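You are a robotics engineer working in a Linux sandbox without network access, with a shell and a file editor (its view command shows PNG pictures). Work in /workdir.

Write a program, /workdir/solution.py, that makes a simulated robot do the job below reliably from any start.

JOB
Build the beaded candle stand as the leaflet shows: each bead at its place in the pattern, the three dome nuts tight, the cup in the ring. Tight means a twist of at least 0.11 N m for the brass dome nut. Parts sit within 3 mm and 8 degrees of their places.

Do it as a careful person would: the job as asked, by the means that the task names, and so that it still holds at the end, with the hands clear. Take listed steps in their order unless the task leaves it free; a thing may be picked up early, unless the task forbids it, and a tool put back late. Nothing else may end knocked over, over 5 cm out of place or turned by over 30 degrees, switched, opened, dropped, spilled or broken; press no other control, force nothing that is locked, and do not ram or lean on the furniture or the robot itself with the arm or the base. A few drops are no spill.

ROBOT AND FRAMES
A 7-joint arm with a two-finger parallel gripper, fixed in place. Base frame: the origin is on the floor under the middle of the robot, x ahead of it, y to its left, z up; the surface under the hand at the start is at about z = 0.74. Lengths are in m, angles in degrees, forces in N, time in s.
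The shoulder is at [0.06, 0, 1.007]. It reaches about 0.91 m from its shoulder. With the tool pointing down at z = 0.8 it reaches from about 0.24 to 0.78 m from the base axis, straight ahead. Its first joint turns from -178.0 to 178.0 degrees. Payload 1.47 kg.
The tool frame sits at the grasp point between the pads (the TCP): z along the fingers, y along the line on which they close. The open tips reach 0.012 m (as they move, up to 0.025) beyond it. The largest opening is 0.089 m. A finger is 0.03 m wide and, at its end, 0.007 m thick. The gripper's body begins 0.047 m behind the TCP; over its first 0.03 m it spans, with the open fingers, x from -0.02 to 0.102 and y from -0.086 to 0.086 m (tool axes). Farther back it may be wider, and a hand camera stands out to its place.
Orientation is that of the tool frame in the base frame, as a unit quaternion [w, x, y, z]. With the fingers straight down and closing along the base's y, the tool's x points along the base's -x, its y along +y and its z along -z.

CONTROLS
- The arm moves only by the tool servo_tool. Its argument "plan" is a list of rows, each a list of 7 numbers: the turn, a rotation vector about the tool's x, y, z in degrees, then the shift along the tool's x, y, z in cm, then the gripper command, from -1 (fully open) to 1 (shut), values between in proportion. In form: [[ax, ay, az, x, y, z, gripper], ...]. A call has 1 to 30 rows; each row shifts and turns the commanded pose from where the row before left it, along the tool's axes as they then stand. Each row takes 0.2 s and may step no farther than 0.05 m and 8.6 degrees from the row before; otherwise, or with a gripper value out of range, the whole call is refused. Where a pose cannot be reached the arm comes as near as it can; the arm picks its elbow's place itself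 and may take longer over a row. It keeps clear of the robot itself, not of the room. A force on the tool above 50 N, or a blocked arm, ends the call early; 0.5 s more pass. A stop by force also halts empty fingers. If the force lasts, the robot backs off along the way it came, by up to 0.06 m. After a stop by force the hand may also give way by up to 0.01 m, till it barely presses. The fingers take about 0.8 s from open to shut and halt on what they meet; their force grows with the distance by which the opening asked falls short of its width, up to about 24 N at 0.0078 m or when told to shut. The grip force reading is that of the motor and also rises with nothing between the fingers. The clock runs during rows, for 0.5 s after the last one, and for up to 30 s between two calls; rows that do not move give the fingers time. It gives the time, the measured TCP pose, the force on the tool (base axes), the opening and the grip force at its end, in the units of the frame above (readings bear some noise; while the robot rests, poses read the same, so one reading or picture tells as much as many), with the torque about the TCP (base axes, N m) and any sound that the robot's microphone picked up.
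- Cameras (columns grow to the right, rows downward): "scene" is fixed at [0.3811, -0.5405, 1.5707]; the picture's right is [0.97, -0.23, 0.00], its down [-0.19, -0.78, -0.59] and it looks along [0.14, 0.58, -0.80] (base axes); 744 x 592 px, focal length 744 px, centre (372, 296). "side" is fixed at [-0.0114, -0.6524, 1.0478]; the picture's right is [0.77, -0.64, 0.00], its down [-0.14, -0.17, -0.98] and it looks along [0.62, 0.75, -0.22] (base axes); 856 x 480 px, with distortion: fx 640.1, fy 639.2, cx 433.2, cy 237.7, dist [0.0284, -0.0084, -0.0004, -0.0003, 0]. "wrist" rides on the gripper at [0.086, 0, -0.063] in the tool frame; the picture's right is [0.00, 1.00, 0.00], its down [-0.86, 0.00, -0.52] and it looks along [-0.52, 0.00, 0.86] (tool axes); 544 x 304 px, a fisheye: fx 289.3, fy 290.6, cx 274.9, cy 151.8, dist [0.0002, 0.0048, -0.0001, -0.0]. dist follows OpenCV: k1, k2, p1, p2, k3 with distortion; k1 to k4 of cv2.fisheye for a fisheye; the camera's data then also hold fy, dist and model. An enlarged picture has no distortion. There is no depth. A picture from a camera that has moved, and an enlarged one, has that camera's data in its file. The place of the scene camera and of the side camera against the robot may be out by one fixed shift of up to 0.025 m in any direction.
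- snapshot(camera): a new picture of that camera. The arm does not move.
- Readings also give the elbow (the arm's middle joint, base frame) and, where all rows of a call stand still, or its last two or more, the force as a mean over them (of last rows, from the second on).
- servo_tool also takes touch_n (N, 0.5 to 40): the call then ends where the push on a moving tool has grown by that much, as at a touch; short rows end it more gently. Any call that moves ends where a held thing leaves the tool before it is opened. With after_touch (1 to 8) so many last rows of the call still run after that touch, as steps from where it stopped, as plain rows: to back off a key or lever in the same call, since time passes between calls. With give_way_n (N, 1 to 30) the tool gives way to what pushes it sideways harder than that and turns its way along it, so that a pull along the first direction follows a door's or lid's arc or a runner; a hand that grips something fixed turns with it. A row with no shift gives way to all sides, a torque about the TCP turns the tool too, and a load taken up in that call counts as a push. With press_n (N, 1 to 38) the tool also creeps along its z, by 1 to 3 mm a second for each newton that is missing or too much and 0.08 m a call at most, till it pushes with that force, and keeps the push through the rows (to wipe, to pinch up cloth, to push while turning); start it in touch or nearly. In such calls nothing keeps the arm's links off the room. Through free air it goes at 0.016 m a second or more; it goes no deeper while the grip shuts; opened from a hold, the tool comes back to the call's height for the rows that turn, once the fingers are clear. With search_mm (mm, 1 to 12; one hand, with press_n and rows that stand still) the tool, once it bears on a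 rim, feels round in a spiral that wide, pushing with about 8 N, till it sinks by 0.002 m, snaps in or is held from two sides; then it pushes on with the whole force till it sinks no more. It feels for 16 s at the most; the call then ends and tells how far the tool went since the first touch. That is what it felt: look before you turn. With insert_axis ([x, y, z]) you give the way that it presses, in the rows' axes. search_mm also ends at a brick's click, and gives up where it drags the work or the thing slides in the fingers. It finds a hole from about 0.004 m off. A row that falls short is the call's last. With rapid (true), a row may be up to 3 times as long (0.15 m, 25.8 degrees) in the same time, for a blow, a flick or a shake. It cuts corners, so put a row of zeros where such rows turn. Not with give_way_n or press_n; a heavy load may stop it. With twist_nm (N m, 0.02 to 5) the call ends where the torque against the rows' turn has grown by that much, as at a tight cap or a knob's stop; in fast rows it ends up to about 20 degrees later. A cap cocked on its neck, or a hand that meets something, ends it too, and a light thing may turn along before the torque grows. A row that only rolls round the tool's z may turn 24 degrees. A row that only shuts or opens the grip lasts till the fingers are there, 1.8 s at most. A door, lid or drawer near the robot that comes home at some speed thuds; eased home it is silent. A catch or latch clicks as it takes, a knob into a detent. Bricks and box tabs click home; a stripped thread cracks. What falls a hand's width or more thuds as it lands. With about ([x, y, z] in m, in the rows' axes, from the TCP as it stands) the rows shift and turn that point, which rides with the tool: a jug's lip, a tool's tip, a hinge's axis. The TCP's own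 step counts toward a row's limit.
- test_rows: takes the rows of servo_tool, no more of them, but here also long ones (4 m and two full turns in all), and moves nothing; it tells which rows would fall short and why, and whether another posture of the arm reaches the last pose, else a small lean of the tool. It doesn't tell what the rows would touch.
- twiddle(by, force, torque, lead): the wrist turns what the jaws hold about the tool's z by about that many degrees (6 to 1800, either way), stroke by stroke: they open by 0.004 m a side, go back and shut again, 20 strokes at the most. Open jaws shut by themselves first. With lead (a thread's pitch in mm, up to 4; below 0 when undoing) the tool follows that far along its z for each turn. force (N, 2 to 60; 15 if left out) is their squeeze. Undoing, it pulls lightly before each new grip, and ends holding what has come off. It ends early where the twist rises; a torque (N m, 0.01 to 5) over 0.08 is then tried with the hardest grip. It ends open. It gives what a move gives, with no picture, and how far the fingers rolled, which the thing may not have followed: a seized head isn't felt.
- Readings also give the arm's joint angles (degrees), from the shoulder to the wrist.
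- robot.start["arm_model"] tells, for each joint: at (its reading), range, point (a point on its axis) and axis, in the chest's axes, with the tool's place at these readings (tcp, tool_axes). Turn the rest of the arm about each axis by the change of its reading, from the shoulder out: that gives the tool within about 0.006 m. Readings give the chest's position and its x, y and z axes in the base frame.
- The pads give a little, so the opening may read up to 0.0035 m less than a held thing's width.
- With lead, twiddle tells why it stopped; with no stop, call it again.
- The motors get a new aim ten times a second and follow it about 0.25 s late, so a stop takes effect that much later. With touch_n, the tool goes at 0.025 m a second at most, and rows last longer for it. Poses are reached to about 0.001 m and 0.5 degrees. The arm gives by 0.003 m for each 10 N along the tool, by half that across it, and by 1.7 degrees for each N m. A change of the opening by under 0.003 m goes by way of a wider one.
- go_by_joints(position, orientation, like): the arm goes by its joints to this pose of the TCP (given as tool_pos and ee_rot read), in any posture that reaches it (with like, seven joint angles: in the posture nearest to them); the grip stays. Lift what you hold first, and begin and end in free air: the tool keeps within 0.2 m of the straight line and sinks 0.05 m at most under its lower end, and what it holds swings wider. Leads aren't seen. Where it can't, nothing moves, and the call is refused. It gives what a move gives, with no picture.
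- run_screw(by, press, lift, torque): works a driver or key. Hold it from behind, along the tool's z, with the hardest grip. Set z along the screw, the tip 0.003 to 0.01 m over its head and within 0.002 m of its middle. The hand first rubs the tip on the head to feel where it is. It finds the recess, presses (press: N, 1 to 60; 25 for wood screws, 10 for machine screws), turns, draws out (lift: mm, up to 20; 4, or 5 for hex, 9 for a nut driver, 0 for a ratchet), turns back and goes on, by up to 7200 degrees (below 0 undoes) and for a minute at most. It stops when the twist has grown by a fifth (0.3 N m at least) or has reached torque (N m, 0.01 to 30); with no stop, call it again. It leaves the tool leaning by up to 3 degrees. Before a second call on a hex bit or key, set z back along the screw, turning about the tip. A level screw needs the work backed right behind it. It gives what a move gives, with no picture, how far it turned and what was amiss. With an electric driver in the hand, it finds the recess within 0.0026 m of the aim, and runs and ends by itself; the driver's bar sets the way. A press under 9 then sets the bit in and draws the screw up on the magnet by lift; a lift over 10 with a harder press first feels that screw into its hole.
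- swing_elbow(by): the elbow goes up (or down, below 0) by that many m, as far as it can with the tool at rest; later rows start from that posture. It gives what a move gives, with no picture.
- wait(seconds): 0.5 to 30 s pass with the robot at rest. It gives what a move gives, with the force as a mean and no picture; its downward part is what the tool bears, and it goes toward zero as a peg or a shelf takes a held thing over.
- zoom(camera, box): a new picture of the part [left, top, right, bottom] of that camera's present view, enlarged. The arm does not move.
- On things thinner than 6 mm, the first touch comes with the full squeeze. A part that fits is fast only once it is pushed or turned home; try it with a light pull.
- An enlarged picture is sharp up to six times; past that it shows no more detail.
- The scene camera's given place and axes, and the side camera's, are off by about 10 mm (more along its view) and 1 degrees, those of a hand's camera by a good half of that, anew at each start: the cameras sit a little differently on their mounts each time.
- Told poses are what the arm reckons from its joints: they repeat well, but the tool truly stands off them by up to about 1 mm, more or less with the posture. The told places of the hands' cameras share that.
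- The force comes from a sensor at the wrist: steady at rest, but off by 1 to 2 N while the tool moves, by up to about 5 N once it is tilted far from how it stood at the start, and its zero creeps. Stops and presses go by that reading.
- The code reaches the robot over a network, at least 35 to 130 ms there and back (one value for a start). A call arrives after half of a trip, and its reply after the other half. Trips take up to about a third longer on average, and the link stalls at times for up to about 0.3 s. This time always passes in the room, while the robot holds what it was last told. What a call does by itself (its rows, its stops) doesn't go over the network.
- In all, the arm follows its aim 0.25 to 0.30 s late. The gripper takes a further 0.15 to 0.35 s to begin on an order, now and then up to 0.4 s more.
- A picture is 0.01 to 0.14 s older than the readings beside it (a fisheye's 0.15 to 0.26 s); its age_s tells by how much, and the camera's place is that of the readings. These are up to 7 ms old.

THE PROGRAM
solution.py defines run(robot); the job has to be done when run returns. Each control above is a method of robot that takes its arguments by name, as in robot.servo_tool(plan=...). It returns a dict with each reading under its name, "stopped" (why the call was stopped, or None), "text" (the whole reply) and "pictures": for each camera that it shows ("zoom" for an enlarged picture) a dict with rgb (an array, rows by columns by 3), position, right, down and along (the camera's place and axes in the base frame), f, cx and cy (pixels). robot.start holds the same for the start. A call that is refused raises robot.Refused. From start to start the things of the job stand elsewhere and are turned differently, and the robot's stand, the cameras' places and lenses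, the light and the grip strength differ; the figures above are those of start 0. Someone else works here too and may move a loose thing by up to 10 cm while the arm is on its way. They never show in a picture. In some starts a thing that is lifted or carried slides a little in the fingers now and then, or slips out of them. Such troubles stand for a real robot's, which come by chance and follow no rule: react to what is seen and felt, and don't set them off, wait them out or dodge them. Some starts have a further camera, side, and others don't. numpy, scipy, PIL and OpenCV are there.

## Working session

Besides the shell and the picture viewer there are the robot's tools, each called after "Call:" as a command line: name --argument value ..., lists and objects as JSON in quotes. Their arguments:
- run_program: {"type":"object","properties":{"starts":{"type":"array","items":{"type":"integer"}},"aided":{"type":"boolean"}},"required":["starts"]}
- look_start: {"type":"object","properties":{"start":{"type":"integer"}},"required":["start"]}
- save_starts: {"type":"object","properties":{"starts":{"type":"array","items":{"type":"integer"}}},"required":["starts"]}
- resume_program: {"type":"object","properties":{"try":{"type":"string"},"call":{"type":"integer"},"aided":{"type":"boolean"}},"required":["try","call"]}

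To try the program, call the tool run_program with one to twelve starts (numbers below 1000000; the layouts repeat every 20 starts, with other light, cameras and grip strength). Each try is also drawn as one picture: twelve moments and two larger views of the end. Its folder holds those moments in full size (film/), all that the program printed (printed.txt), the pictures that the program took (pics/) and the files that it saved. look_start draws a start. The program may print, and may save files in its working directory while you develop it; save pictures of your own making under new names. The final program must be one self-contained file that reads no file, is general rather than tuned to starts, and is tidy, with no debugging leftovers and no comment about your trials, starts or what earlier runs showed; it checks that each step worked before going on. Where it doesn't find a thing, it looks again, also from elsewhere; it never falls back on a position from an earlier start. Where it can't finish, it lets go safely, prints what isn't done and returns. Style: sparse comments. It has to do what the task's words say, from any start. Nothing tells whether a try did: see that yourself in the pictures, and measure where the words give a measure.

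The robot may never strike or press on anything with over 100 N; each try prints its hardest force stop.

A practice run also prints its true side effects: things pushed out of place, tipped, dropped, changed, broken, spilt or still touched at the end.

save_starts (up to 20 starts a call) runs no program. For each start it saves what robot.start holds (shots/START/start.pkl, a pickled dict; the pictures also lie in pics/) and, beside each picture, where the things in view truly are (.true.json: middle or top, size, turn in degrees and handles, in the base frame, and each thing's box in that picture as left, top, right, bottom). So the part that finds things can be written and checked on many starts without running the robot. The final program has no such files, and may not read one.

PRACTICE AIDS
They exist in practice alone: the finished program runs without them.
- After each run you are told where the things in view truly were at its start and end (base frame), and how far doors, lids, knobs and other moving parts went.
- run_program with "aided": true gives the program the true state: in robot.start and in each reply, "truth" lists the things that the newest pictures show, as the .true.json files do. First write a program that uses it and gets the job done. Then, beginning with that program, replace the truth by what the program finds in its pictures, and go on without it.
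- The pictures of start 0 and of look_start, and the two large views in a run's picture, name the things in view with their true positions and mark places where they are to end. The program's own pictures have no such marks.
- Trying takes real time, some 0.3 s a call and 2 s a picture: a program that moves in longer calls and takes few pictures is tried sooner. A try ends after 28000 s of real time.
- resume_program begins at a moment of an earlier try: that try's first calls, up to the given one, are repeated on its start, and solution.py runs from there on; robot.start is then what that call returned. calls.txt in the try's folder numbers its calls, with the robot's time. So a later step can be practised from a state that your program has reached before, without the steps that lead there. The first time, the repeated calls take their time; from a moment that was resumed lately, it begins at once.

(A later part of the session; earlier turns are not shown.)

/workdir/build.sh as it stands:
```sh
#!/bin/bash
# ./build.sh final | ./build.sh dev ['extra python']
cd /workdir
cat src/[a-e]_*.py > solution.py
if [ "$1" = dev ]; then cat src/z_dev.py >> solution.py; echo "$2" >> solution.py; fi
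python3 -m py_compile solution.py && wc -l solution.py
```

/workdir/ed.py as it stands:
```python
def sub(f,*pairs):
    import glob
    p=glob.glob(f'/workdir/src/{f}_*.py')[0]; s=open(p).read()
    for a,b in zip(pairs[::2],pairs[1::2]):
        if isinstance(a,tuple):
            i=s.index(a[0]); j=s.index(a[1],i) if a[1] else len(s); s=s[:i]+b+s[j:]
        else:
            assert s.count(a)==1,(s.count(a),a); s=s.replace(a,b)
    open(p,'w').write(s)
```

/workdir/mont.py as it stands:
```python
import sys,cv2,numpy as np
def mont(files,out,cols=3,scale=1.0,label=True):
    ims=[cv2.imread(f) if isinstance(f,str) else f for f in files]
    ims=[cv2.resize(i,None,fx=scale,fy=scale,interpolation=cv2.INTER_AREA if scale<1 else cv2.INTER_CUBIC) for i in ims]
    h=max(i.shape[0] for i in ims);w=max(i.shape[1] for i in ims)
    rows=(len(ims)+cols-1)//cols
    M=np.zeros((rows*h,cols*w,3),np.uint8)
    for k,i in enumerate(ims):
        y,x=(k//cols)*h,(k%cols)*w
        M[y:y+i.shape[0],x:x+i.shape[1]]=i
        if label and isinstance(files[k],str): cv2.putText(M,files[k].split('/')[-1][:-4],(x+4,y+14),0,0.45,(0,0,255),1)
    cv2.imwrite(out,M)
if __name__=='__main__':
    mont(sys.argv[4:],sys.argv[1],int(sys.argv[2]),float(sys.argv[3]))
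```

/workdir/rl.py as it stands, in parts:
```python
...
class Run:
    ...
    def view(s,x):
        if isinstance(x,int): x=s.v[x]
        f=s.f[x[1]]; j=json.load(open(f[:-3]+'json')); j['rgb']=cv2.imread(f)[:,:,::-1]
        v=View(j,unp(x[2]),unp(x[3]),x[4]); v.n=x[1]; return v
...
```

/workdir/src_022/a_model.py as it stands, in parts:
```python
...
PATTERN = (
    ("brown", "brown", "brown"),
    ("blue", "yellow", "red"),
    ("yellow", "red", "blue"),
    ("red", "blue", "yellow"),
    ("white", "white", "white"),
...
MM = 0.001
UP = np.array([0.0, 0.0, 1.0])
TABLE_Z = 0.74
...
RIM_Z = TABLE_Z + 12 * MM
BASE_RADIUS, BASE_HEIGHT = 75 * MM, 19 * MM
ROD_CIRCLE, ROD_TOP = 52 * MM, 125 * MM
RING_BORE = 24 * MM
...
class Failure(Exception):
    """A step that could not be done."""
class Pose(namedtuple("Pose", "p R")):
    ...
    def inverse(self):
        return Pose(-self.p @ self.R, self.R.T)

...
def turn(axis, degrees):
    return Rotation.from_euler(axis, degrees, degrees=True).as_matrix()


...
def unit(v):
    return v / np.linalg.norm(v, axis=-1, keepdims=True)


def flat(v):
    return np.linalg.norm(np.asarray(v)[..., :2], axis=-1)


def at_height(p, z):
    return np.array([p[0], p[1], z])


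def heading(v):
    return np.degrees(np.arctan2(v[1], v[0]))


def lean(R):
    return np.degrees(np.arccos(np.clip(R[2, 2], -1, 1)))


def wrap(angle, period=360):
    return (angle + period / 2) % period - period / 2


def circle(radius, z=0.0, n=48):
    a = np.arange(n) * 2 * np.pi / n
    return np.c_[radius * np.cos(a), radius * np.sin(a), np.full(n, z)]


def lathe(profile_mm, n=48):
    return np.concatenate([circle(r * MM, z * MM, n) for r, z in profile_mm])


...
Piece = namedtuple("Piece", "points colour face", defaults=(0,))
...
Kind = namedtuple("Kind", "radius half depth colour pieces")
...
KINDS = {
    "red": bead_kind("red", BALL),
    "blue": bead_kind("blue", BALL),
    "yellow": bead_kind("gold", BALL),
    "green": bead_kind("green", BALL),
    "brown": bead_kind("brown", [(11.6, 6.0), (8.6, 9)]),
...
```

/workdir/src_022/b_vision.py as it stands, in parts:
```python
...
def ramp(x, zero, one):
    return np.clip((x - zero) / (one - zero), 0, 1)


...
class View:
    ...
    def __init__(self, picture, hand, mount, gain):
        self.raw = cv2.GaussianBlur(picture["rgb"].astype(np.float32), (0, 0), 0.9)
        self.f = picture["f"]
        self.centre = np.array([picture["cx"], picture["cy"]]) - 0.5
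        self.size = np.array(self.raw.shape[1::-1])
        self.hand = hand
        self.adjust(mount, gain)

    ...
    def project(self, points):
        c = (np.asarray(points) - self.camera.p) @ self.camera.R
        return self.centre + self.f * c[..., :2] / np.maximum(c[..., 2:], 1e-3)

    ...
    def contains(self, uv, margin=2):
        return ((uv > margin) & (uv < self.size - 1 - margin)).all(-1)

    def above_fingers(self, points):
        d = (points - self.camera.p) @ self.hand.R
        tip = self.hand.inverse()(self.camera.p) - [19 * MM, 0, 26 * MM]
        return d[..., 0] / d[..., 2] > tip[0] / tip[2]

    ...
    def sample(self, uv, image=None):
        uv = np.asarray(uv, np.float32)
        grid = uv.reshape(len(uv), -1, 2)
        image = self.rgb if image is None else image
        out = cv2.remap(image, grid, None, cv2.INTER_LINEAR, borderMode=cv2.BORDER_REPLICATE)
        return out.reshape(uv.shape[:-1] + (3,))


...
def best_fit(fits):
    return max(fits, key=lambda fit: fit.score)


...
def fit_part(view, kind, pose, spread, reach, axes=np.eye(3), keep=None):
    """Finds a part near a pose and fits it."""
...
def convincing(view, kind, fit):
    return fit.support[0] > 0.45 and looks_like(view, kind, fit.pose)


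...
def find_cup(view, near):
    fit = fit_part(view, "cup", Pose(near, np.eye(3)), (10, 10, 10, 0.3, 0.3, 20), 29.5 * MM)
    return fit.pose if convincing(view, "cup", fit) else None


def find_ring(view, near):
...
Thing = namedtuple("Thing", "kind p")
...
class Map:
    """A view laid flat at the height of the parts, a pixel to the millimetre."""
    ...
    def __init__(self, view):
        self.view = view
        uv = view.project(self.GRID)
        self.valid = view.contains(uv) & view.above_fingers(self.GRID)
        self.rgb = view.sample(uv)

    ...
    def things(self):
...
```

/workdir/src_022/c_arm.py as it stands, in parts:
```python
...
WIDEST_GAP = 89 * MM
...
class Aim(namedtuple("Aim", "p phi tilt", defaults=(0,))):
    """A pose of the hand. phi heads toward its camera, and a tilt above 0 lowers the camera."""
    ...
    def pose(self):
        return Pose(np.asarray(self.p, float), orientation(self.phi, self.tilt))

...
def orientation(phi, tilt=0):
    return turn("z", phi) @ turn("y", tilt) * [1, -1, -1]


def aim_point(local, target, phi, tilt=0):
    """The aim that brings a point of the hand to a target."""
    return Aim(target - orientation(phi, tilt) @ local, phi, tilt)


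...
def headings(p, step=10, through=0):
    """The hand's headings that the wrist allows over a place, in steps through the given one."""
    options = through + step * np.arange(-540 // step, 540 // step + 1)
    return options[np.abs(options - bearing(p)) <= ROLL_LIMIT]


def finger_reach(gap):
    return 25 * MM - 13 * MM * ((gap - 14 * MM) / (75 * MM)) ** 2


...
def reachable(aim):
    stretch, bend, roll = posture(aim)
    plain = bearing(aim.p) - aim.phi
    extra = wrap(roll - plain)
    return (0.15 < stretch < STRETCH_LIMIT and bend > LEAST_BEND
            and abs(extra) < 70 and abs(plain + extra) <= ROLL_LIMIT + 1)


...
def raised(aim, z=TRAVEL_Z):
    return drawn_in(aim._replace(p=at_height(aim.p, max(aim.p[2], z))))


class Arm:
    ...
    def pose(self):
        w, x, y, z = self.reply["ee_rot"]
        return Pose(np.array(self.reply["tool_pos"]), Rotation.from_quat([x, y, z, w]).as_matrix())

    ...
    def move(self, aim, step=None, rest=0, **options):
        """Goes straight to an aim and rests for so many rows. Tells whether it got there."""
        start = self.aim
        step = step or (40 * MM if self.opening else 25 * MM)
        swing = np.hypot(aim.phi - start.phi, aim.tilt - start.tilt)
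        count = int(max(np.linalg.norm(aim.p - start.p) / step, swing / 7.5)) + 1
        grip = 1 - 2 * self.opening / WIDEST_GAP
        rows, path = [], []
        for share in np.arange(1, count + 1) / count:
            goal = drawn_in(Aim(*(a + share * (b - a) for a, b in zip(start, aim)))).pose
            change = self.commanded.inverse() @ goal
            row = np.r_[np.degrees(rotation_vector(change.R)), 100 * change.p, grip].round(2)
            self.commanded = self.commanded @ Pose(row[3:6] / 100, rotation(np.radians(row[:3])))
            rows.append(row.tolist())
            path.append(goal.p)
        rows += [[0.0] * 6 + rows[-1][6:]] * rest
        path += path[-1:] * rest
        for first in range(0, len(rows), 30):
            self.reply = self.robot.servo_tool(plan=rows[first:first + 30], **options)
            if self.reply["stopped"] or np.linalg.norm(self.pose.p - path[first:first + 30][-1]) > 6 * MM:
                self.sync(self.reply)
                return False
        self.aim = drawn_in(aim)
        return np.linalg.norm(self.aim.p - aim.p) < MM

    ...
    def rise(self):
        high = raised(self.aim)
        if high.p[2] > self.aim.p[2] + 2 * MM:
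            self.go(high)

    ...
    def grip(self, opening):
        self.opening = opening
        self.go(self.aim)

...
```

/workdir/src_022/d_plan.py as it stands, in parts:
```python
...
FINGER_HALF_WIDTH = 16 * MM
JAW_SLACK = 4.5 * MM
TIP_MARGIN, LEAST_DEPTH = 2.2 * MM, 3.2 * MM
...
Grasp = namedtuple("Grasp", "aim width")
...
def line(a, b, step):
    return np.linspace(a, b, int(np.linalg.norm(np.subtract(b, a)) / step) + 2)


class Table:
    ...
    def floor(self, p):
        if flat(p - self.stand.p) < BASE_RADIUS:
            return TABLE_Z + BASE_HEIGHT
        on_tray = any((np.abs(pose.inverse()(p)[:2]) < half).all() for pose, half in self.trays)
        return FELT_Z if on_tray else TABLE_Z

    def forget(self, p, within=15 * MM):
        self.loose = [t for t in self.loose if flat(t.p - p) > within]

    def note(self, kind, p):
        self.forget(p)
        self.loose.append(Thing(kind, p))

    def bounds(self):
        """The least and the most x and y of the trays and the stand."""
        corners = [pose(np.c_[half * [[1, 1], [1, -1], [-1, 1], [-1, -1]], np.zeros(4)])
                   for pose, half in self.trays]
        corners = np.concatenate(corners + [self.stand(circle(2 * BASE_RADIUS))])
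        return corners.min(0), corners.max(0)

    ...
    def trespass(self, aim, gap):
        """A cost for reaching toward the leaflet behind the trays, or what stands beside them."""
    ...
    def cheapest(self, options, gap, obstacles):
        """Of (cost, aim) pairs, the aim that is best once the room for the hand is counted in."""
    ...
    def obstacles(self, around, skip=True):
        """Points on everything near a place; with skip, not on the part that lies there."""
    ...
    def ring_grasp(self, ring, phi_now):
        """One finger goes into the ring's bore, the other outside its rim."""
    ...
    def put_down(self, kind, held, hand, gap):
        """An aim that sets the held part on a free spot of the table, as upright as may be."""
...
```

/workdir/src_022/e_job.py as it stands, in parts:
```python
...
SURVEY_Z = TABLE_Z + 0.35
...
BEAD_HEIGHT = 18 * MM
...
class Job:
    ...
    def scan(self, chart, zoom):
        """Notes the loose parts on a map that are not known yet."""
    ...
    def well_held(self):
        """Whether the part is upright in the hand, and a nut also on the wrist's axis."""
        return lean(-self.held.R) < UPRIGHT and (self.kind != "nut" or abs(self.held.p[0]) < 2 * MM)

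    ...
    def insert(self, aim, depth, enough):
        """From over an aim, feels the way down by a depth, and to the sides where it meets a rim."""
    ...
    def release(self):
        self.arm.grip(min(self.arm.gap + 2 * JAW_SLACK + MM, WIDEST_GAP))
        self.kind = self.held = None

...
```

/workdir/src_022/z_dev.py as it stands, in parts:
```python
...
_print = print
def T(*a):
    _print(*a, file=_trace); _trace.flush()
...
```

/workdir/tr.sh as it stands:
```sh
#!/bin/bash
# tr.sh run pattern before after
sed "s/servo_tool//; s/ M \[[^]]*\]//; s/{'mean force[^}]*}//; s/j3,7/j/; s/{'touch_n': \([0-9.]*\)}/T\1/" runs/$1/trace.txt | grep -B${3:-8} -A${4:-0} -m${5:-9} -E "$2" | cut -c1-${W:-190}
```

```bash
cd /workdir && for d in runs/01[248]_* runs/019* runs/022*; do [ -f $d/trace.txt ] && grep -B1 -H "left the tool" $d/trace.txt | grep -v "^--" | sed "s/runs.//; s/.trace.txt//; s/servo_tool//; s/ F .*gap/ gap/; s/j3.*//; s/: the arm.*//" | cut -c1-130; done; grep -H "^##" runs/01[248]_*/trace.txt runs/022*/trace.txt | grep -v "left the tool\|is built" | cut -c1-150
```

```text
012_start22-87  4  t 107.6 [0.6315, 0.2342, 0.9296] phi 90.3 tilt -0.1 gap 0.0 22.9 
012_start22:88  12  t 108.4 [0.6314, 0.2344, 0.9297] phi 90.2 tilt -0.1 gap 0.0 22.5 
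012_start22:## brown bead on the front left rod
014_start24-152  5  t 212.6 [0.3827, 0.1765, 0.9305] phi -90.0 tilt -0.1 gap 0.0228 27.4 
014_start24:153  13  t 214.8 [0.4864, 0.0442, 0.9296] phi -42.8 tilt 0.2 gap 0.0 20.9 
014_start24-heard: thud
014_start24:stopped in row 9: the held thing left the tool; the commanded pose is now the measured one
014_start24:## yellow bead on the front left rod
018_start32-471  1  t 1136.9 [0.5814, -0.2342, 0.7906] phi -89.9 tilt -0.0 gap 0.0528 27.7 
018_start32:472  3  t 1138.8 [0.5824, -0.235, 0.8457] phi -90.2 tilt -0.0 gap 0.0 22.4 
018_start32:## cup
018_start35-heard: thud
018_start35:224  8  t 331.8 [0.3984, 0.1405, 0.9286] phi 140.3 tilt 15.2 gap 0.0 17.9 
018_start35:## red bead on the front right rod
018_start37-126  4  t 159.5 [0.5785, 0.2433, 0.9305] phi -90.2 tilt 0.2 gap 0.0228 27.9 
018_start37:127  13  t 161.4 [0.5805, 0.11, 0.93] phi -52.5 tilt -0.2 gap 0.0 22.7 
018_start37:## blue bead on the front right rod
018_start37-179  5  t 218.7 [0.2946, 0.316, 0.93] phi -153.3 tilt 5.1 gap 0.0228 27.7 
018_start37:180  17  t 220.5 [0.328, 0.2468, 0.9302] phi 175.1 tilt -11.0 gap 0.0 23.2 
018_start37-heard: thud
018_start37:stopped in row 7: the held thing left the tool; the commanded pose is now the measured one
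018_start37:## blue bead on the front right rod
018_start37-617  3  t 1004.9 [0.4767, 0.0162, 0.8221] phi 159.9 tilt -0.0 gap 0.0084 1.5 
018_start37:618  5  t 1005.9 [0.4777, 0.0164, 0.8299] phi 159.9 tilt 0.3 gap 0.0 22.4 
018_start37:## dome nut on the front left rod
019_start36-447  1  t 714.6 [0.6013, -0.1865, 0.79] phi 110.1 tilt 0.2 gap 0.0524 27.9 
019_start36:448  6  t 716.6 [0.6017, -0.1875, 0.922] phi 110.1 tilt 0.3 gap 0.0 21.0 
019_start36-    raise Failure(f"the arm did not get there ({self.reply['stopped'] or 'out of reach'})")
019_start36:<run_path>.Failure
022_start49-312  3  t 449.6 [0.4594, 0.1398, 0.8215] phi -40.0 tilt -0.1 gap 0.0226 25.6 
022_start49:313  5  t 451.7 [0.4592, 0.1398, 0.9306] phi -40.0 tilt -0.1 gap 0.0 21.0 
022_start49-heard: thud
022_start49:stopped in row 5: the held thing left the tool; the commanded pose is now the measured one
022_start49:## red bead on the front right rod
022_start49-438  4  t 638.5 [0.6981, 0.2483, 0.9298] phi -89.7 tilt 0.1 gap 0.0 20.9 
022_start49:439  13  t 639.3 [0.6982, 0.2485, 0.9301] phi -89.7 tilt 0.1 gap 0.0 21.3 
022_start49:## white bead on the front left rod
runs/012_start21/trace.txt:## blue bead on the back rod: the blue part did not go in
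runs/012_start21/trace.txt:## blue bead on the front left rod: the arm fell short
runs/012_start21/trace.txt:## blue bead on the front left rod: the arm fell short
runs/012_start21/trace.txt:## blue bead on the front left rod: the arm fell short
runs/012_start21/trace.txt:## blue bead on the front left rod: the arm fell short
runs/012_start21/trace.txt:## blue bead on the front left rod: the arm fell short
runs/012_start21/trace.txt:## withdrawing: the arm fell short
runs/012_start21/trace.txt:## withdrawing: the arm fell short
runs/012_start21/trace.txt:## withdrawing: the arm fell short
runs/012_start21/trace.txt:## withdrawing: the arm fell short
runs/012_start21/trace.txt:## withdrawing: the arm fell short
runs/012_start21/trace.txt:## Not done: blue bead on the front left rod; yellow bead on the back rod; white bead on the front right rod; white bead on
runs/012_start22/trace.txt:## blue bead on the back rod: the part sits askew in the fingers
runs/012_start22/trace.txt:## ring: no ring part is in sight
runs/012_start22/trace.txt:## ring: no ring part is in sight
runs/012_start22/trace.txt:## ring: no ring part is in sight
runs/012_start22/trace.txt:## ring: no ring part is in sight
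runs/012_start22/trace.txt:## ring: no ring part is in sight
runs/012_start22/trace.txt:## Not done: ring; dome nut on the front right rod; dome nut on the front left rod; dome nut on the back rod; cup
runs/012_start31/trace.txt:## cup: the part is not at its place
runs/012_start38/trace.txt:## red bead on the front left rod: the red part did not go in
runs/012_start38/trace.txt:## blue bead on the front left rod: the arm fell short
runs/012_start38/trace.txt:## blue bead on the front left rod: the arm fell short
runs/012_start38/trace.txt:## blue bead on the front left rod: the arm fell short
runs/012_start38/trace.txt:## blue bead on the front left rod: the arm fell short
runs/012_start38/trace.txt:## blue bead on the front left rod: the arm fell short
runs/012_start38/trace.txt:## withdrawing: the arm fell short
runs/012_start38/trace.txt:## withdrawing: the arm fell short
runs/012_start38/trace.txt:## withdrawing: the arm fell short
runs/012_start38/trace.txt:## withdrawing: the arm fell short
runs/012_start38/trace.txt:## withdrawing: the arm fell short
runs/012_start38/trace.txt:## Not done: blue bead on the front left rod; yellow bead on the back rod; white bead on the front right rod; white bead on
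runs/014_start23/trace.txt:## cup: the cup part did not go in
runs/014_start23/trace.txt:## cup: the cup part did not go in
runs/014_start23/trace.txt:## cup: the cup part did not go in
runs/014_start24/trace.txt:## cup: the cup part did not go in
runs/014_start25/trace.txt:## dome nut on the front right rod: the nut did not get tight (the grip shut on nothing)
runs/014_start25/trace.txt:## cup: the cup part did not go in
runs/014_start26/trace.txt:## brown bead on the back rod: the arm did not get there (out of reach)
runs/014_start26/trace.txt:## brown bead on the back rod: the arm did not get there (out of reach)
runs/014_start26/trace.txt:## brown bead on the back rod: the arm did not get there (out of reach)
runs/014_start26/trace.txt:## brown bead on the back rod: the arm did not get there (out of reach)
runs/014_start26/trace.txt:## brown bead on the back rod: the arm did not get there (out of reach)
runs/014_start26/trace.txt:## Not done: brown bead on the back rod; blue bead on the front right rod; yellow bead on the front left rod; red bead on t
runs/014_start27/trace.txt:## dome nut on the front left rod: the arm did not get there (out of reach)
runs/014_start27/trace.txt:## dome nut on the front left rod: the arm did not get there (out of reach)
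runs/014_start27/trace.txt:## dome nut on the back rod: the arm did not get there (out of reach)
runs/014_start27/trace.txt:## dome nut on the back rod: the arm did not get there (out of reach)
runs/014_start28/trace.txt:## blue bead on the front right rod: the arm did not get there (out of reach)
runs/014_start28/trace.txt:## blue bead on the front right rod: the arm did not get there (out of reach)
runs/014_start28/trace.txt:## blue bead on the front right rod: the arm did not get there (out of reach)
runs/014_start28/trace.txt:## blue bead on the front right rod: the arm did not get there (out of reach)
runs/014_start28/trace.txt:## blue bead on the front right rod: the arm did not get there (out of reach)
runs/014_start28/trace.txt:## Not done: blue bead on the front right rod; yellow bead on the front left rod; red bead on the back rod; yellow bead on 
runs/014_start29/trace.txt:## cup: the cup part did not go in
runs/014_start30/trace.txt:## red bead on the front right rod: the arm did not get there (out of reach)
runs/014_start30/trace.txt:## red bead on the front right rod: the arm did not get there (out of reach)
runs/014_start30/trace.txt:## red bead on the front right rod: the arm did not get there (out of reach)
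runs/014_start30/trace.txt:## red bead on the front right rod: the arm did not get there (out of reach)
runs/014_start30/trace.txt:## red bead on the front right rod: the arm did not get there (out of reach)
runs/014_start30/trace.txt:## Not done: red bead on the front right rod; blue bead on the front left rod; yellow bead on the back rod; white bead on t
runs/018_start26/trace.txt:## yellow bead on the back rod: the part has shifted in the fingers
runs/018_start32/trace.txt:## red bead on the front left rod: the part has shifted in the fingers
runs/018_start33/trace.txt:## dome nut on the back rod: the arm did not get there (stopped in row 8: the force on the tool passed its limit at 50 N (t
runs/018_start37/trace.txt:## red bead on the back rod: the part has shifted in the fingers
```

```bash
cd /workdir && cat >> src/z_dev.py <<'EOF'

DROPS = {}
_carry = Job.carry
def _dropcarry(s, aim):
    q = DROPS.get(s.kind)
    if q and sys._getframe(1).f_code.co_name != 'put_down':
        share = q.pop(0); a = s.arm; a.rise(); hi = raised(aim)
        a.move(Aim(*(x + share * (y - x) for x, y in zip(a.aim, hi))))
        T('DROP', s.kind, share, (a.pose @ s.held).p); _print('DROP', s.kind, share)
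        a.grip(min(a.gap + 8 * MM, WIDEST_GAP)); a.grip(0)
        raise Failure('forced slip')
    _carry(s, aim)
Job.carry = _dropcarry
EOF
python3 - <<'EOF'
import sys; sys.path.insert(0,'/workdir')
from ed import sub
sub('z',"s.arm.opening = c['opening']\n","s.arm.opening = c['opening']; s.lookout = at_height(s.table.stand.p, SURVEY_Z)\n")
EOF
grep "== step 1[67]\|== step 21" runs/022_start41/trace.txt;  ./build.sh dev 'RESUME=("022_start41",17); STOP=18; DROPS={"ring":[0,0.3,0.3]}'
```

```text
== step 16 white bead on the back rod call 325
== step 17 ring call 343
== step 21 cup call 440
1602 solution.py
```

Call:
resume_program --try "022_start41" --call 343

```text
start 41: the program ran to its end; ended at 1427 s after 684 calls; force stops 0; side effects: none; picture: runs/023_start41/film.png
truly, at the start (base frame, m): brown wooden bead middle [0.74, 0.128, 0.757], turned -90.0 degrees; brown wooden bead middle [0.353, 0.068, 0.749], turned -43.0 degrees; brown wooden bead middle [0.632, 0.185, 0.757], turned -90.0 degrees; red round bead middle [0.578, 0.128, 0.757], turned -90.0 degrees; yellow round bead middle [0.449, 0.215, 0.749], turned 172.0 degrees; blue round bead middle [0.578, 0.242, 0.757], turned -90.0 degrees; blue round bead middle [0.685, 0.342, 0.749], turned 35.0 degrees; red round bead middle [0.74, 0.185, 0.757], turned -90.0 degrees; yellow round bead middle [0.409, 0.09, 0.749], turned 140.0 degrees; yellow round bead middle [0.552, 0.193, 0.757], turned 42.0 degrees; blue round bead middle [0.748, 0.234, 0.757], turned 26.0 degrees; red round bead middle [0.686, 0.128, 0.757], turned -90.0 degrees; white faceted bead middle [0.632, 0.128, 0.757], turned -90.0 degrees; white faceted bead middle [0.686, 0.185, 0.757],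 turned -90.0 degrees; white faceted bead middle [0.632, 0.242, 0.757], turned -90.0 degrees; wooden top ring middle [0.692, -0.22, 0.762], turned -90.0 degrees
truly, at the end (base frame, m): brown wooden bead middle [0.659, -0.02, 0.768], turned 106.0 degrees; brown wooden bead middle [0.582, -0.065, 0.768], turned 54.0 degrees; brown wooden bead middle [0.581, 0.025, 0.768], turned -30.0 degrees; red round bead middle [0.659, -0.02, 0.786], turned -162.0 degrees; yellow round bead middle [0.582, -0.065, 0.804], turned 171.0 degrees; blue round bead middle [0.582, -0.065, 0.786], turned 4.0 degrees; blue round bead middle [0.581, 0.025, 0.822], turned -35.0 degrees; red round bead middle [0.582, -0.065, 0.822], turned 101.0 degrees; yellow round bead middle [0.581, 0.025, 0.786], turned -152.0 degrees; yellow round bead middle [0.659, -0.02, 0.822], turned 112.0 degrees; blue round bead middle [0.659, -0.019, 0.804], turned 28.0 degrees; red round bead middle [0.581, 0.025, 0.804], turned -90.0 degrees; white faceted bead middle [0.581, -0.065, 0.84], turned -23.0 degrees; white faceted bead middle [0.659, -0.019, 0.84], turned -35.0 degrees; white faceted bead middle [0.581, 0.025, 0.84], turned -60.0 degrees; wooden top ring middle [0.643, -0.159, 0.76], turned -89.0 degrees
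DROP ring 0
ring: forced slip
DROP ring 0.3
ring: forced slip
ring: the ring part could not be taken
ring: the ring part could not be taken
ring: the ring part could not be taken
Not done: ring; dome nut on the front right rod; dome nut on the front left rod; dome nut on the back rod; cup
```

```bash
cd /workdir && W=170 ./tr.sh 023_start41 "DROP ring 0.3" 0 48 | grep -v "find_part.*\(nut\|cup\|green\|white\)"; grep -n "DROP" runs/023_start41/trace.txt; ls runs/023_start41/film | tail -4
```

```text
DROP ring 0.3 [ 0.6562 -0.1596  0.9143]
397  1  t 570.8 [0.6133, -0.1592, 0.9302] phi 90.0 tilt -0.1 F [-0.5, 1.1, 0.5] gap 0.0556 0.0 j -9.3 -108.6  
398  1  t 572.1 [0.6133, -0.1591, 0.9303] phi 90.0 tilt 0.4 F [-0.5, 1.1, 0.4] gap 0.0 22.7 j -9.4 -108.2  
## ring: forced slip
399  9  t 574.6 [0.6078, 0.0012, 0.9586] phi 89.4 tilt 0.0 F [-0.6, 1.5, 0.3] gap 0.0 22.8 j -3.5 -90.1  
   find_fitted (pic400, ring, [ 0.6068 -0.0185  0.853 ] lean 0.0 to -121 yaw 0.3) -> None [0.02 0.31 0.76 0.67 0.69]
401  3  t 575.9 [0.607, 0.0017, 0.95] phi 90.0 tilt -0.0 F [-0.4, 1.2, 0.6] gap 0.0 23.1 j -3.4 -90.5  
   find_stand  -> [ 0.607  -0.0197  0.74  ] lean 0.0 to -121 yaw 0.6 [0.64 0.   0.   0.15 0.51 0.04 0.6  0.   0.   0.   0.   0.   0.   0.   0.17 0.   0.   0.   0.  ]
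403  11  t 579.3 [0.625, -0.0097, 0.9586] phi 29.9 tilt 0.0 F [-0.5, 1.4, 0.4] gap 0.0 22.7 j -13.4 -34.1  
   find_fitted (pic404, ring, [ 0.607  -0.0197  0.853 ] lean 0.0 to -121 yaw 0.6) -> None [0.   0.21 0.73 0.66 0.7 ]
405  19  t 583.8 [0.5894, -0.0097, 0.9589] phi 149.7 tilt 0.1 F [-0.5, 1.0, 0.4] gap 0.0 22.4 j 0.3 -150.5  
   find_fitted (pic406, ring, [ 0.607  -0.0197  0.853 ] lean 0.0 to -121 yaw 0.6) -> None [0.03 0.31 0.08 0.79 0.34]
407  27  t 589.9 [0.6244, -0.0296, 0.9589] phi -30.3 tilt 0.2 F [-0.6, 1.3, 0.4] gap 0.0 22.3 j -20.4 22.5  
   find_fitted (pic408, ring, [ 0.607  -0.0197  0.853 ] lean 0.0 to -121 yaw 0.6) -> None [0.01 0.26 0.69 0.76 0.69]
409  10  t 592.7 [0.6071, -0.0397, 0.9494] phi -90.0 tilt -0.1 F [-0.4, 1.3, 0.4] gap 0.0 22.4 j -27.9 79.8  
   find_stand  -> [ 0.6068 -0.0186  0.74  ] lean 0.0 to -119 yaw 0.4 [0.75 0.   0.01 0.   0.14 0.25 0.07 0.01 0.   0.   0.   0.   0.   0.   0.   0.   0.   0.   0.  ]
411  6  t 595.1 [0.5466, -0.0188, 1.0898] phi -90.1 tilt 0.1 F [-0.3, 1.3, 0.4] gap 0.0884 0.1 j -27.0 87.2  
   find_part (pic413, yellow, [ 0.4513 -0.1111  0.749 ]) -> None [0.88 0.   0.  ]
416  8  t 598.9 [0.547, 0.2164, 1.0893] phi -90.1 tilt 0.1 F [-0.4, 1.4, 0.6] gap 0.0884 0.0 j -13.9 112.2  
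419  27  t 605.9 [0.5462, -0.0184, 1.0901] phi 89.8 tilt 0.1 F [-0.5, 1.5, 0.5] gap 0.0884 0.1 j -16.8 -92.5  
   find_part (pic421, ring, [ 0.6435 -0.1592  0.762 ]) -> [ 0.6431 -0.1573  0.7612] lean 7.3 to 88 yaw 1.6 [0.84 0.92 0.93 0.9  0.95]
424  8  t 609.2 [0.5475, -0.2543, 1.0906] phi 90.0 tilt 0.1 F [-0.4, 1.5, 0.5] gap 0.0884 0.1 j -33.7 -123.8  
429  10  t 613.3 [0.6581, -0.1968, 0.9299] phi 20.0 tilt 0.1 F [-0.3, 1.6, 0.6] gap 0.0564 0.0 j -37.9 -51.1  
430  4  t 614.7 [0.6574, -0.1974, 0.887] phi 20.0 tilt 0.1 F [-0.4, 1.6, 0.4] gap 0.0564 0.0 j -36.4 -52.0  
   find_part (pic431, ring, [ 0.6435 -0.1574  0.762 ]) -> [ 0.6431 -0.1585  0.7609] lean 7.9 to 94 yaw 1.7 [0.93 0.82 0.88 0.92 0.91]
432  2  t 616.3 [0.6579, -0.1989, 0.887] phi 20.0 tilt 0.1 F [-0.3, 1.5, 0.4] gap 0.0564 0.1 j -36.3 -52.1  
433  4 T4.0 t 621.6 [0.6584, -0.1984, 0.7793] phi 20.0 tilt 0.2 F [-0.5, 1.6, 1.3] gap 0.0564 0.8 j -32.7 -54.9 stopped in row 4: the force on the tool changed by as much
434  6  t 623.4 [0.6572, -0.1989, 0.8859] phi 20.0 tilt 0.0 F [-0.1, 1.7, 0.0] gap 0.0564 0.1 j -35.4 -51.7  
435  2  t 624.4 [0.6575, -0.1978, 0.9301] phi 20.0 tilt 0.0 F [-0.1, 1.7, 0.4] gap 0.0564 0.0 j -35.8 -50.4  
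436  12  t 627.4 [0.5463, -0.019, 1.0898] phi 89.8 tilt -0.2 F [-0.3, 1.5, 0.2] gap 0.0884 0.0 j -27.3 -93.0  
   find_part (pic438, ring, [ 0.6435 -0.1592  0.762 ]) -> [ 0.6433 -0.1574  0.7615] lean 7.4 to 88 yaw 1.7 [0.85 0.93 0.94 0.9  0.95]
442  8  t 631.1 [0.5466, -0.254, 1.09] phi 89.8 tilt -0.2 F [-0.4, 1.8, 0.5] gap 0.0884 0.1 j -40.3 -125.2  
13:DROP ring 0 [ 0.6929 -0.2186  0.9144]
56:DROP ring 0.3 [ 0.6562 -0.1596  0.9143]
08_819s.png
09_1010s.png
10_1182s.png
11_1427s.png
```

```bash
cd /workdir && cat > e3.py <<'EOF'
from ed import sub
sub('d','''        self.fitted = []

''','''        self.fitted = []
        self.battens = []
        self.failed_grasps = []

''',
'''        self.loose.append(Thing(kind, p))
''','''        self.loose.append(Thing(kind, p))
        if kind == "ring" and not self.battens:
            self.battens = [p + MM * line([-76, y, -4], [76, y, -4], 4) for y in (-46, -38, 38, 46)]
''',
'''            if kind == "ring":
                battens = [line([-0.076, y, -0.004], [0.076, y, -0.004], 4 * MM)
                           for y in (-0.046, -0.038, 0.038, 0.046)]
                points.append(p + np.concatenate(battens))
''','',
'points = [self.stand(lathe([(75, 10), (75, 19)], 120))]','points = [self.stand(lathe([(75, 10), (75, 19)], 120))] + self.battens',
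'''                cost += 40 * ramp(room, 3.5, 0) + 4 * ramp(room, 12, 3.5) + self.trespass(aim, gap)
''','''                cost += 40 * ramp(room, 3.5, 0) + 4 * ramp(room, 12, 3.5) + self.trespass(aim, gap)
                cost += sum(30 for p, phi, _ in self.failed_grasps
                            if flat(p - aim.p) < 25 * MM and abs(wrap(phi - aim.phi, 180)) < 25)
''',
('    def ring_grasp(','    def put_down('),'''    def ring_grasp(self, ring, phi_now):
        """One finger goes into the ring's bore, the other outside its rim."""
        inner, outer = np.sqrt(RING_BORE ** 2 - (15 * MM) ** 2), KINDS["ring"].radius
        width, normal = outer - inner, ring.R[:, 2]
        swing = wrap(heading(self.stand.R[:, 0]) - heading(ring.R[:, 0]), 120)
        options = []
        for phi in headings(ring.p):
            slope = np.degrees(np.arctan2(normal @ turn("z", phi)[:, 0], normal[2]))
            tilt = np.clip(5 * round(slope / 5), -50, 25)
            R = orientation(phi, tilt)
            for side in np.array([1, -1]) * (inner + outer) / 2:
                spot = ring.p - side * unit(R[:, 1] - normal * (normal @ R[:, 1]))
                from_hole = abs(wrap(heading(ring.inverse()(spot)), 120))
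                cost = 0.002 * abs(phi - phi_now) - 0.1 * from_hole + lean(-R.T @ ring.R)
                height = spot[2] - self.floor(spot) - 1.5 * MM - FINGER_HALF_WIDTH * abs(R[2, 0])
                if reachable(aim_point([0, side, 15 * MM], self.stand(ROD_TOP * UP), phi + swing)):
                    options += [(cost - depth / MM,
                                 aim_point((finger_reach(width) - depth) * UP, spot, phi, tilt))
                                for depth in np.minimum([7 * MM, 3 * MM], height)]
        aim = self.cheapest(options, width + 2 * JAW_SLACK, self.obstacles(ring.p))
        return aim and Grasp(aim, width)

''')
sub('e','''            self.release()
        self.table.forget(part.p)
''','''            self.release()
        self.table.failed_grasps.append(aim)
        self.table.forget(part.p)
''')
EOF
python3 e3.py; ./build.sh dev 'RESUME=("022_start41",17); STOP=18; DROPS={"ring":[0.3,0.5,1]}
_n=Table.__init__
def _i(s): _n(s); s.note("ring",np.array([.692,-.22,.762]))
Table.__init__=_i'
```

```text
1612 solution.py
```

Call:
resume_program --try "022_start41" --call 343

```text
start 41: the program ran to its end; ended at 743 s after 159 calls; force stops 0; side effects: none; picture: runs/024_start41/film.png
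truly, at the start (base frame, m): brown wooden bead middle [0.74, 0.128, 0.757], turned -90.0 degrees; brown wooden bead middle [0.353, 0.068, 0.749], turned -43.0 degrees; brown wooden bead middle [0.632, 0.185, 0.757], turned -90.0 degrees; red round bead middle [0.578, 0.128, 0.757], turned -90.0 degrees; yellow round bead middle [0.449, 0.215, 0.749], turned 172.0 degrees; blue round bead middle [0.578, 0.242, 0.757], turned -90.0 degrees; blue round bead middle [0.685, 0.342, 0.749], turned 35.0 degrees; red round bead middle [0.74, 0.185, 0.757], turned -90.0 degrees; yellow round bead middle [0.409, 0.09, 0.749], turned 140.0 degrees; yellow round bead middle [0.552, 0.193, 0.757], turned 42.0 degrees; blue round bead middle [0.748, 0.234, 0.757], turned 26.0 degrees; red round bead middle [0.686, 0.128, 0.757], turned -90.0 degrees; white faceted bead middle [0.632, 0.128, 0.757], turned -90.0 degrees; white faceted bead middle [0.686, 0.185, 0.757], turned -90.0 degrees; white faceted bead middle [0.632, 0.242, 0.757], turned -90.0 degrees; wooden top ring middle [0.692, -0.22, 0.762], turned -90.0 degrees
truly, at the end (base frame, m): brown wooden bead middle [0.659, -0.02, 0.768], turned 106.0 degrees; brown wooden bead middle [0.582, -0.065, 0.768], turned 54.0 degrees; brown wooden bead middle [0.581, 0.025, 0.768], turned -30.0 degrees; red round bead middle [0.659, -0.02, 0.786], turned -162.0 degrees; yellow round bead middle [0.582, -0.065, 0.804], turned 171.0 degrees; blue round bead middle [0.582, -0.065, 0.786], turned 4.0 degrees; blue round bead middle [0.581, 0.025, 0.822], turned -35.0 degrees; red round bead middle [0.582, -0.065, 0.822], turned 101.0 degrees; yellow round bead middle [0.581, 0.025, 0.786], turned -152.0 degrees; yellow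 round bead middle [0.66, -0.02, 0.822], turned 112.0 degrees; blue round bead middle [0.659, -0.019, 0.804], turned 28.0 degrees; red round bead middle [0.581, 0.025, 0.804], turned -90.0 degrees; white faceted bead middle [0.581, -0.065, 0.84], turned -23.0 degrees; white faceted bead middle [0.659, -0.019, 0.84], turned -35.0 degrees; white faceted bead middle [0.581, 0.025, 0.84], turned -60.0 degrees; wooden top ring middle [0.608, -0.019, 0.853], turned -90.0 degrees
DROP ring 0.3
ring: forced slip
DROP ring 0.5
ring: forced slip
DROP ring 1
ring: forced slip
The stand is built.
```

```bash
cd /workdir; grep "DROP\|ring, \|##" runs/024_start41/trace.txt | cut -c1-190 | grep -v "None"; ls runs | tail -3
```

```text
   find_part (pic349, ring, [ 0.6925 -0.2183  0.762 ]) -> [ 0.6923 -0.219   0.7629] lean 0.7 to -79 yaw 0.1 [0.9  0.89 0.92 0.93 0.93]
DROP ring 0.3 [ 0.6667 -0.1601  0.9144]
## ring: forced slip
   find_part (pic380, ring, [ 0.6533 -0.1583  0.762 ]) -> [ 0.6525 -0.1574  0.7606] lean 7.4 to 88 yaw 1.7 [0.91 0.93 0.94 0.89 0.95]
   find_part (pic391, ring, [ 0.6532 -0.1574  0.762 ]) -> [ 0.652  -0.1583  0.7602] lean 7.9 to 92 yaw 1.8 [0.92 0.87 0.84 0.93 0.9 ]
   find_part (pic405, ring, [ 0.3808 -0.1998  0.754 ]) -> [ 0.3802 -0.1994  0.7451] lean 0.6 to -158 yaw 1.7 [0.99 0.83 0.87 0.93 0.94]
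DROP ring 0.5 [ 0.4935 -0.1089  0.9108]
## ring: forced slip
   find_part (pic428, ring, [ 0.4873 -0.1091  0.754 ]) -> [ 0.4879 -0.1063  0.7555] lean 12.1 to 58 yaw 4.2 [0.86 0.89 0.55 0.64 0.76]
   find_part (pic443, ring, [ 0.4883 -0.1057  0.754 ]) -> [ 0.4887 -0.105   0.758 ] lean 11.9 to 62 yaw 4.4 [0.92 0.81 0.94 0.93 0.92]
   find_part (pic457, ring, [ 0.4023 -0.076   0.754 ]) -> [ 0.4025 -0.0797  0.7545] lean 8.1 to 148 yaw -5.4 [0.94 0.82 0.86 0.94 0.8 ]
   find_part (pic473, ring, [ 0.4005 -0.0605  0.754 ]) -> [ 0.4016 -0.0595  0.7507] lean 4.8 to 130 yaw -5.9 [0.92 0.83 0.88 0.92 0.95]
   find_part (pic489, ring, [0.3817 0.0596 0.754 ]) -> [0.3806 0.0601 0.7449] lean 0.6 to -157 yaw -5.2 [0.99 0.83 0.88 0.94 0.94]
DROP ring 1 [ 0.6073 -0.0204  0.911 ]
## ring: forced slip
   find_fitted (pic501, ring, [ 0.6071 -0.0195  0.853 ] lean 0.0 to -121 yaw 0.5) -> [ 0.6076 -0.019   0.8529] lean 0.2 to -125 yaw 0.5 [0.84 0.84 0.36 0.17 0.6 ]
## The stand is built.
022_start52
023_start41
024_start41
```

```bash
cd /workdir && cat > e3.py <<'EOF'
from ed import sub
sub('e','if self.arm.aim.tilt == 0 and self.well_held():','if (self.arm.aim.tilt == 0 or lean(-self.held.R) < 4) and self.well_held():')
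sub('z',"s.lookout = at_height(s.table.stand.p, SURVEY_Z)\n","s.lookout = at_height(s.table.stand.p, SURVEY_Z)\n        for t in list(s.table.loose): s.table.note(*t)\n")
EOF
python3 e3.py; ./build.sh dev 'RESUME=("022_start41",17); STOP=18; DROPS={"ring":[0.6,0.85,0.93]}'
```

```text
1610 solution.py
```

Call:
resume_program --try "022_start41" --call 343

```text
start 41: the program ran to its end; ended at 894 s after 319 calls; force stops 0; side effects: none; picture: runs/025_start41/film.png
truly, at the start (base frame, m): brown wooden bead middle [0.74, 0.128, 0.757], turned -90.0 degrees; brown wooden bead middle [0.353, 0.068, 0.749], turned -43.0 degrees; brown wooden bead middle [0.632, 0.185, 0.757], turned -90.0 degrees; red round bead middle [0.578, 0.128, 0.757], turned -90.0 degrees; yellow round bead middle [0.449, 0.215, 0.749], turned 172.0 degrees; blue round bead middle [0.578, 0.242, 0.757], turned -90.0 degrees; blue round bead middle [0.685, 0.342, 0.749], turned 35.0 degrees; red round bead middle [0.74, 0.185, 0.757], turned -90.0 degrees; yellow round bead middle [0.409, 0.09, 0.749], turned 140.0 degrees; yellow round bead middle [0.552, 0.193, 0.757], turned 42.0 degrees; blue round bead middle [0.748, 0.234, 0.757], turned 26.0 degrees; red round bead middle [0.686, 0.128, 0.757], turned -90.0 degrees; white faceted bead middle [0.632, 0.128, 0.757], turned -90.0 degrees; white faceted bead middle [0.686, 0.185, 0.757], turned -90.0 degrees; white faceted bead middle [0.632, 0.242, 0.757], turned -90.0 degrees; wooden top ring middle [0.692, -0.22, 0.762], turned -90.0 degrees
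truly, at the end (base frame, m): brown wooden bead middle [0.659, -0.02, 0.768], turned 106.0 degrees; brown wooden bead middle [0.581, -0.065, 0.768], turned 54.0 degrees; brown wooden bead middle [0.581, 0.025, 0.768], turned -30.0 degrees; red round bead middle [0.66, -0.019, 0.786], turned -164.0 degrees; yellow round bead middle [0.58, -0.065, 0.804], turned 171.0 degrees; blue round bead middle [0.581, -0.065, 0.786], turned 4.0 degrees; blue round bead middle [0.581, 0.025, 0.822], turned -35.0 degrees; red round bead middle [0.581, -0.065, 0.822], turned 103.0 degrees; yellow round bead middle [0.581, 0.025, 0.786], turned -152.0 degrees; yellow round bead middle [0.66, -0.019, 0.822], turned 111.0 degrees; blue round bead middle [0.659, -0.019, 0.804], turned 28.0 degrees; red round bead middle [0.581, 0.025, 0.804], turned -90.0 degrees; white faceted bead middle [0.581, -0.065, 0.84], turned -23.0 degrees; white faceted bead middle [0.659, -0.019, 0.84], turned -36.0 degrees; white faceted bead middle [0.581, 0.025, 0.84], turned -60.0 degrees; wooden top ring middle [0.615, -0.031, 0.868], turned -91.0 degrees
DROP ring 0.6
ring: forced slip
DROP ring 0.85
ring: forced slip
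ring: no ring part is in sight
ring: no ring part is in sight
ring: no ring part is in sight
Not done: ring; dome nut on the front right rod; dome nut on the front left rod; dome nut on the back rod; cup
```

```bash
cd /workdir && grep "DROP\|ring, \|##" runs/025_start41/trace.txt | cut -c1-190 | head -22; python3 mont.py tmp/m.png 2 0.8 $(ls runs/025_start41/film/* | sed -n '2p;$p')
```

```text
   find_part (pic349, ring, [ 0.6925 -0.2183  0.762 ]) -> [ 0.6923 -0.219   0.7631] lean 0.8 to -76 yaw 0.1 [0.9  0.9  0.93 0.92 0.93]
DROP ring 0.6 [ 0.6421 -0.0994  0.9153]
## ring: forced slip
   find_fitted (pic359, ring, [ 0.6069 -0.0196  0.853 ] lean 0.0 to -132 yaw 0.5) -> None [0.07 0.46 0.46 0.15 0.33]
   find_fitted (pic363, ring, [ 0.6069 -0.0194  0.853 ] lean 0.0 to -134 yaw 0.4) -> None [0.04 0.4  0.7  0.64 0.73]
   find_fitted (pic365, ring, [ 0.6069 -0.0194  0.853 ] lean 0.0 to -134 yaw 0.4) -> None [0.   0.19 0.73 0.63 0.69]
   find_fitted (pic367, ring, [ 0.6069 -0.0194  0.853 ] lean 0.0 to -134 yaw 0.4) -> None [0.   0.24 0.68 0.8  0.69]
   find_part (pic372, ring, [ 0.6544 -0.091   0.754 ]) -> [ 0.6519 -0.0965  0.7624] lean 5.3 to -50 yaw 0.0 [0.67 0.86 0.   0.95 0.94]
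   find_part (pic391, ring, [ 0.6478 -0.0974  0.754 ]) -> [ 0.652  -0.0974  0.7615] lean 6.1 to -63 yaw 0.1 [0.8  0.93 0.92 0.92 0.93]
DROP ring 0.85 [ 0.6135 -0.0304  0.9184]
## ring: forced slip
   find_fitted (pic401, ring, [ 0.6068 -0.0185  0.853 ] lean 0.0 to -131 yaw 0.1) -> None [0.06 0.37 0.22 0.21 0.  ]
   find_fitted (pic405, ring, [ 0.6068 -0.0192  0.853 ] lean 0.0 to -122 yaw 0.3) -> [ 0.6149 -0.0298  0.8681] lean 0.1 to -66 yaw -0.3 [0.82 0.75 0.9  0.91 0.95]
   find_fitted (pic407, ring, [ 0.6068 -0.0192  0.853 ] lean 0.0 to -122 yaw 0.3) -> None [0.04 0.27 0.   0.54 0.01]
   find_fitted (pic409, ring, [ 0.6068 -0.0192  0.853 ] lean 0.0 to -122 yaw 0.3) -> [ 0.615  -0.0297  0.8679] lean 0.1 to -56 yaw -0.4 [0.87 0.79 0.62 0.5  0.77]
## ring: no ring part is in sight
   find_fitted (pic488, ring, [ 0.6071 -0.0191  0.853 ] lean 0.0 to -111 yaw 0.7) -> [ 0.6146 -0.0303  0.8684] lean 0.1 to -125 yaw -0.4 [0.94 0.83 0.92 0.92 0.94]
   find_fitted (pic492, ring, [ 0.6066 -0.0193  0.853 ] lean 0.0 to -113 yaw 0.1) -> [ 0.6146 -0.0298  0.868 ] lean 0.2 to -139 yaw -0.5 [0.91 0.79 0.83 0.9  0.65]
   find_fitted (pic494, ring, [ 0.6066 -0.0193  0.853 ] lean 0.0 to -113 yaw 0.1) -> None [0.08 0.3  0.   0.23 0.  ]
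   find_fitted (pic496, ring, [ 0.6066 -0.0193  0.853 ] lean 0.0 to -113 yaw 0.1) -> [ 0.6152 -0.0297  0.868 ] lean 0.1 to -65 yaw -0.4 [0.92 0.78 0.95 0.92 0.92]
## ring: no ring part is in sight
   find_fitted (pic576, ring, [ 0.6069 -0.0191  0.853 ] lean 0.0 to -107 yaw 0.4) -> [ 0.6145 -0.03    0.8679] lean 0.2 to -101 yaw -0.4 [0.95 0.81 0.91 0.91 0.95]
```

View /workdir/tmp/m.png

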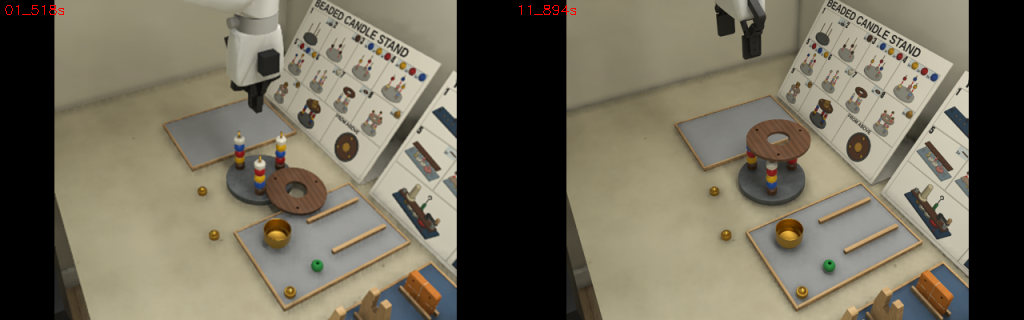

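```bash
cd /workdir && cat > e3.py <<'EOF'
from ed import sub
sub('a','''Piece(lathe([(25.5, 17)], 72), "hole", 1)]),''','''Piece(lathe([(25.5, 17)], 72), "hole", 1),
                 Piece(lathe([(21.7, -17)], 72), "edge", -1)]),''')
sub('b',('def find_cup(','def find_ring('),'''def find_cup(view, near):
    """The pose of the loose cup, upright or not, or None."""
    best = fit_part(view, "cup", Pose(near, np.eye(3)), (10, 10, 10, 0.3, 0.3, 20), 29.5 * MM)
    attitudes = [turn("z", angle) @ turn("y", tilt)
                 for tilt in (20, 45, 70, 90, 165) for angle in range(0, 360, 30)]
    fallen = best_fit(fit_part(view, "cup", Pose(best.pose.p, R), (3, 3, 3, 8, 8, 8), 8 * MM)
                      for R in attitudes)
    if fallen.score > best.score + 0.2:
        best = fallen
    return best.pose if convincing(view, "cup", best) else None


''',
('    def __init__(self, view):\n        self.view = view','    def things('),'''    def __init__(self, view, z=RIM_Z):
        self.view, self.grid = view, self.GRID + (z - RIM_Z) * UP
        self.valid = self.covers(self.grid)
        self.rgb = view.sample(view.project(self.grid))

    def covers(self, points):
        return self.view.contains(self.view.project(points)) & self.view.above_fingers(points)

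''','self.GRID[window]','self.grid[window]','self.covers(grid[i, j], 13 * MM)','self.covers(grid[i, j] + circle(13 * MM)).all()',
'at the height of the parts, a pixel','at a height, a pixel')
sub('d','''            return TABLE_Z + BASE_HEIGHT
''','''            return TABLE_Z + (RING_TOP if p[2] > TABLE_Z + RING_TOP else BASE_HEIGHT)
''',
'''        options = []
        for tilt in range(-40, 26, 5):''','''        wanted = k.depth if abs(part.R[2, 2]) > 0.7 else GRASP_DEPTH
        options = []
        for tilt in range(-40, 26, 5):''',
'min(k.depth, deepest)','min(wanted, deepest)','min(LEAST_DEPTH, k.depth)','min(LEAST_DEPTH, wanted)','2 * (k.depth - depth)','2 * (wanted - depth)')
sub('a','Kind(11.5 * MM, 9 * MM, 6.8 * MM,','Kind(11.5 * MM, 9 * MM, GRASP_DEPTH,','Kind(10.5 * MM, 9 * MM, 6.8 * MM,','Kind(10.5 * MM, 9 * MM, GRASP_DEPTH,',
'''RING_BORE = 24 * MM
CUP_FOOT = 12 * MM
''','''BEAD_HEIGHT = 18 * MM
RING_SEAT = BASE_HEIGHT + len(PATTERN) * BEAD_HEIGHT
RING_TOP, RING_BORE = RING_SEAT + 8 * MM, 24 * MM
CUP_FOOT = 12 * MM
GRASP_DEPTH = 6.8 * MM
''')
sub('e',('BEAD_HEIGHT = 18','RING_PLACE ='),'',
'''            if (kind == "base" or p[0] > self.table.bounds()[1][0] + 0.04
                    or any(''','''            if (not self.table.could_bear(kind, p)
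                    or any(''',
'''            self.scan(Map(view), zoom=True)
''','''            self.scan(Map(view), zoom=True)
            if len(self.table.fitted) >= np.size(PATTERN):
                self.scan(Map(view, TABLE_Z + ROD_TOP + 5 * MM), zoom=True)
''',
'''            self.table.loose = []
        self.kind = self.held = None
''','''            self.table.loose = []
            arm.grip(WIDEST_GAP)
        self.kind = self.held = None
''')
sub('d','''    def remoteness(''','''    def could_bear(self, kind, p):
        """Whether a part may lie at a place: before the leaflet, or on top of the stand."""
        return (kind in KINDS and p[0] < self.bounds()[1][0] + 0.04
                and p[2] - self.floor(p) < 0.05)

    def remoteness(''')
EOF
python3 e3.py; ./build.sh dev 'RESUME=("022_start41",17); DROPS={"ring":[0.85],"nut":[0.9,0.75],"cup":[0.85,0.7,0.5]}'
```

```text
1625 solution.py
```

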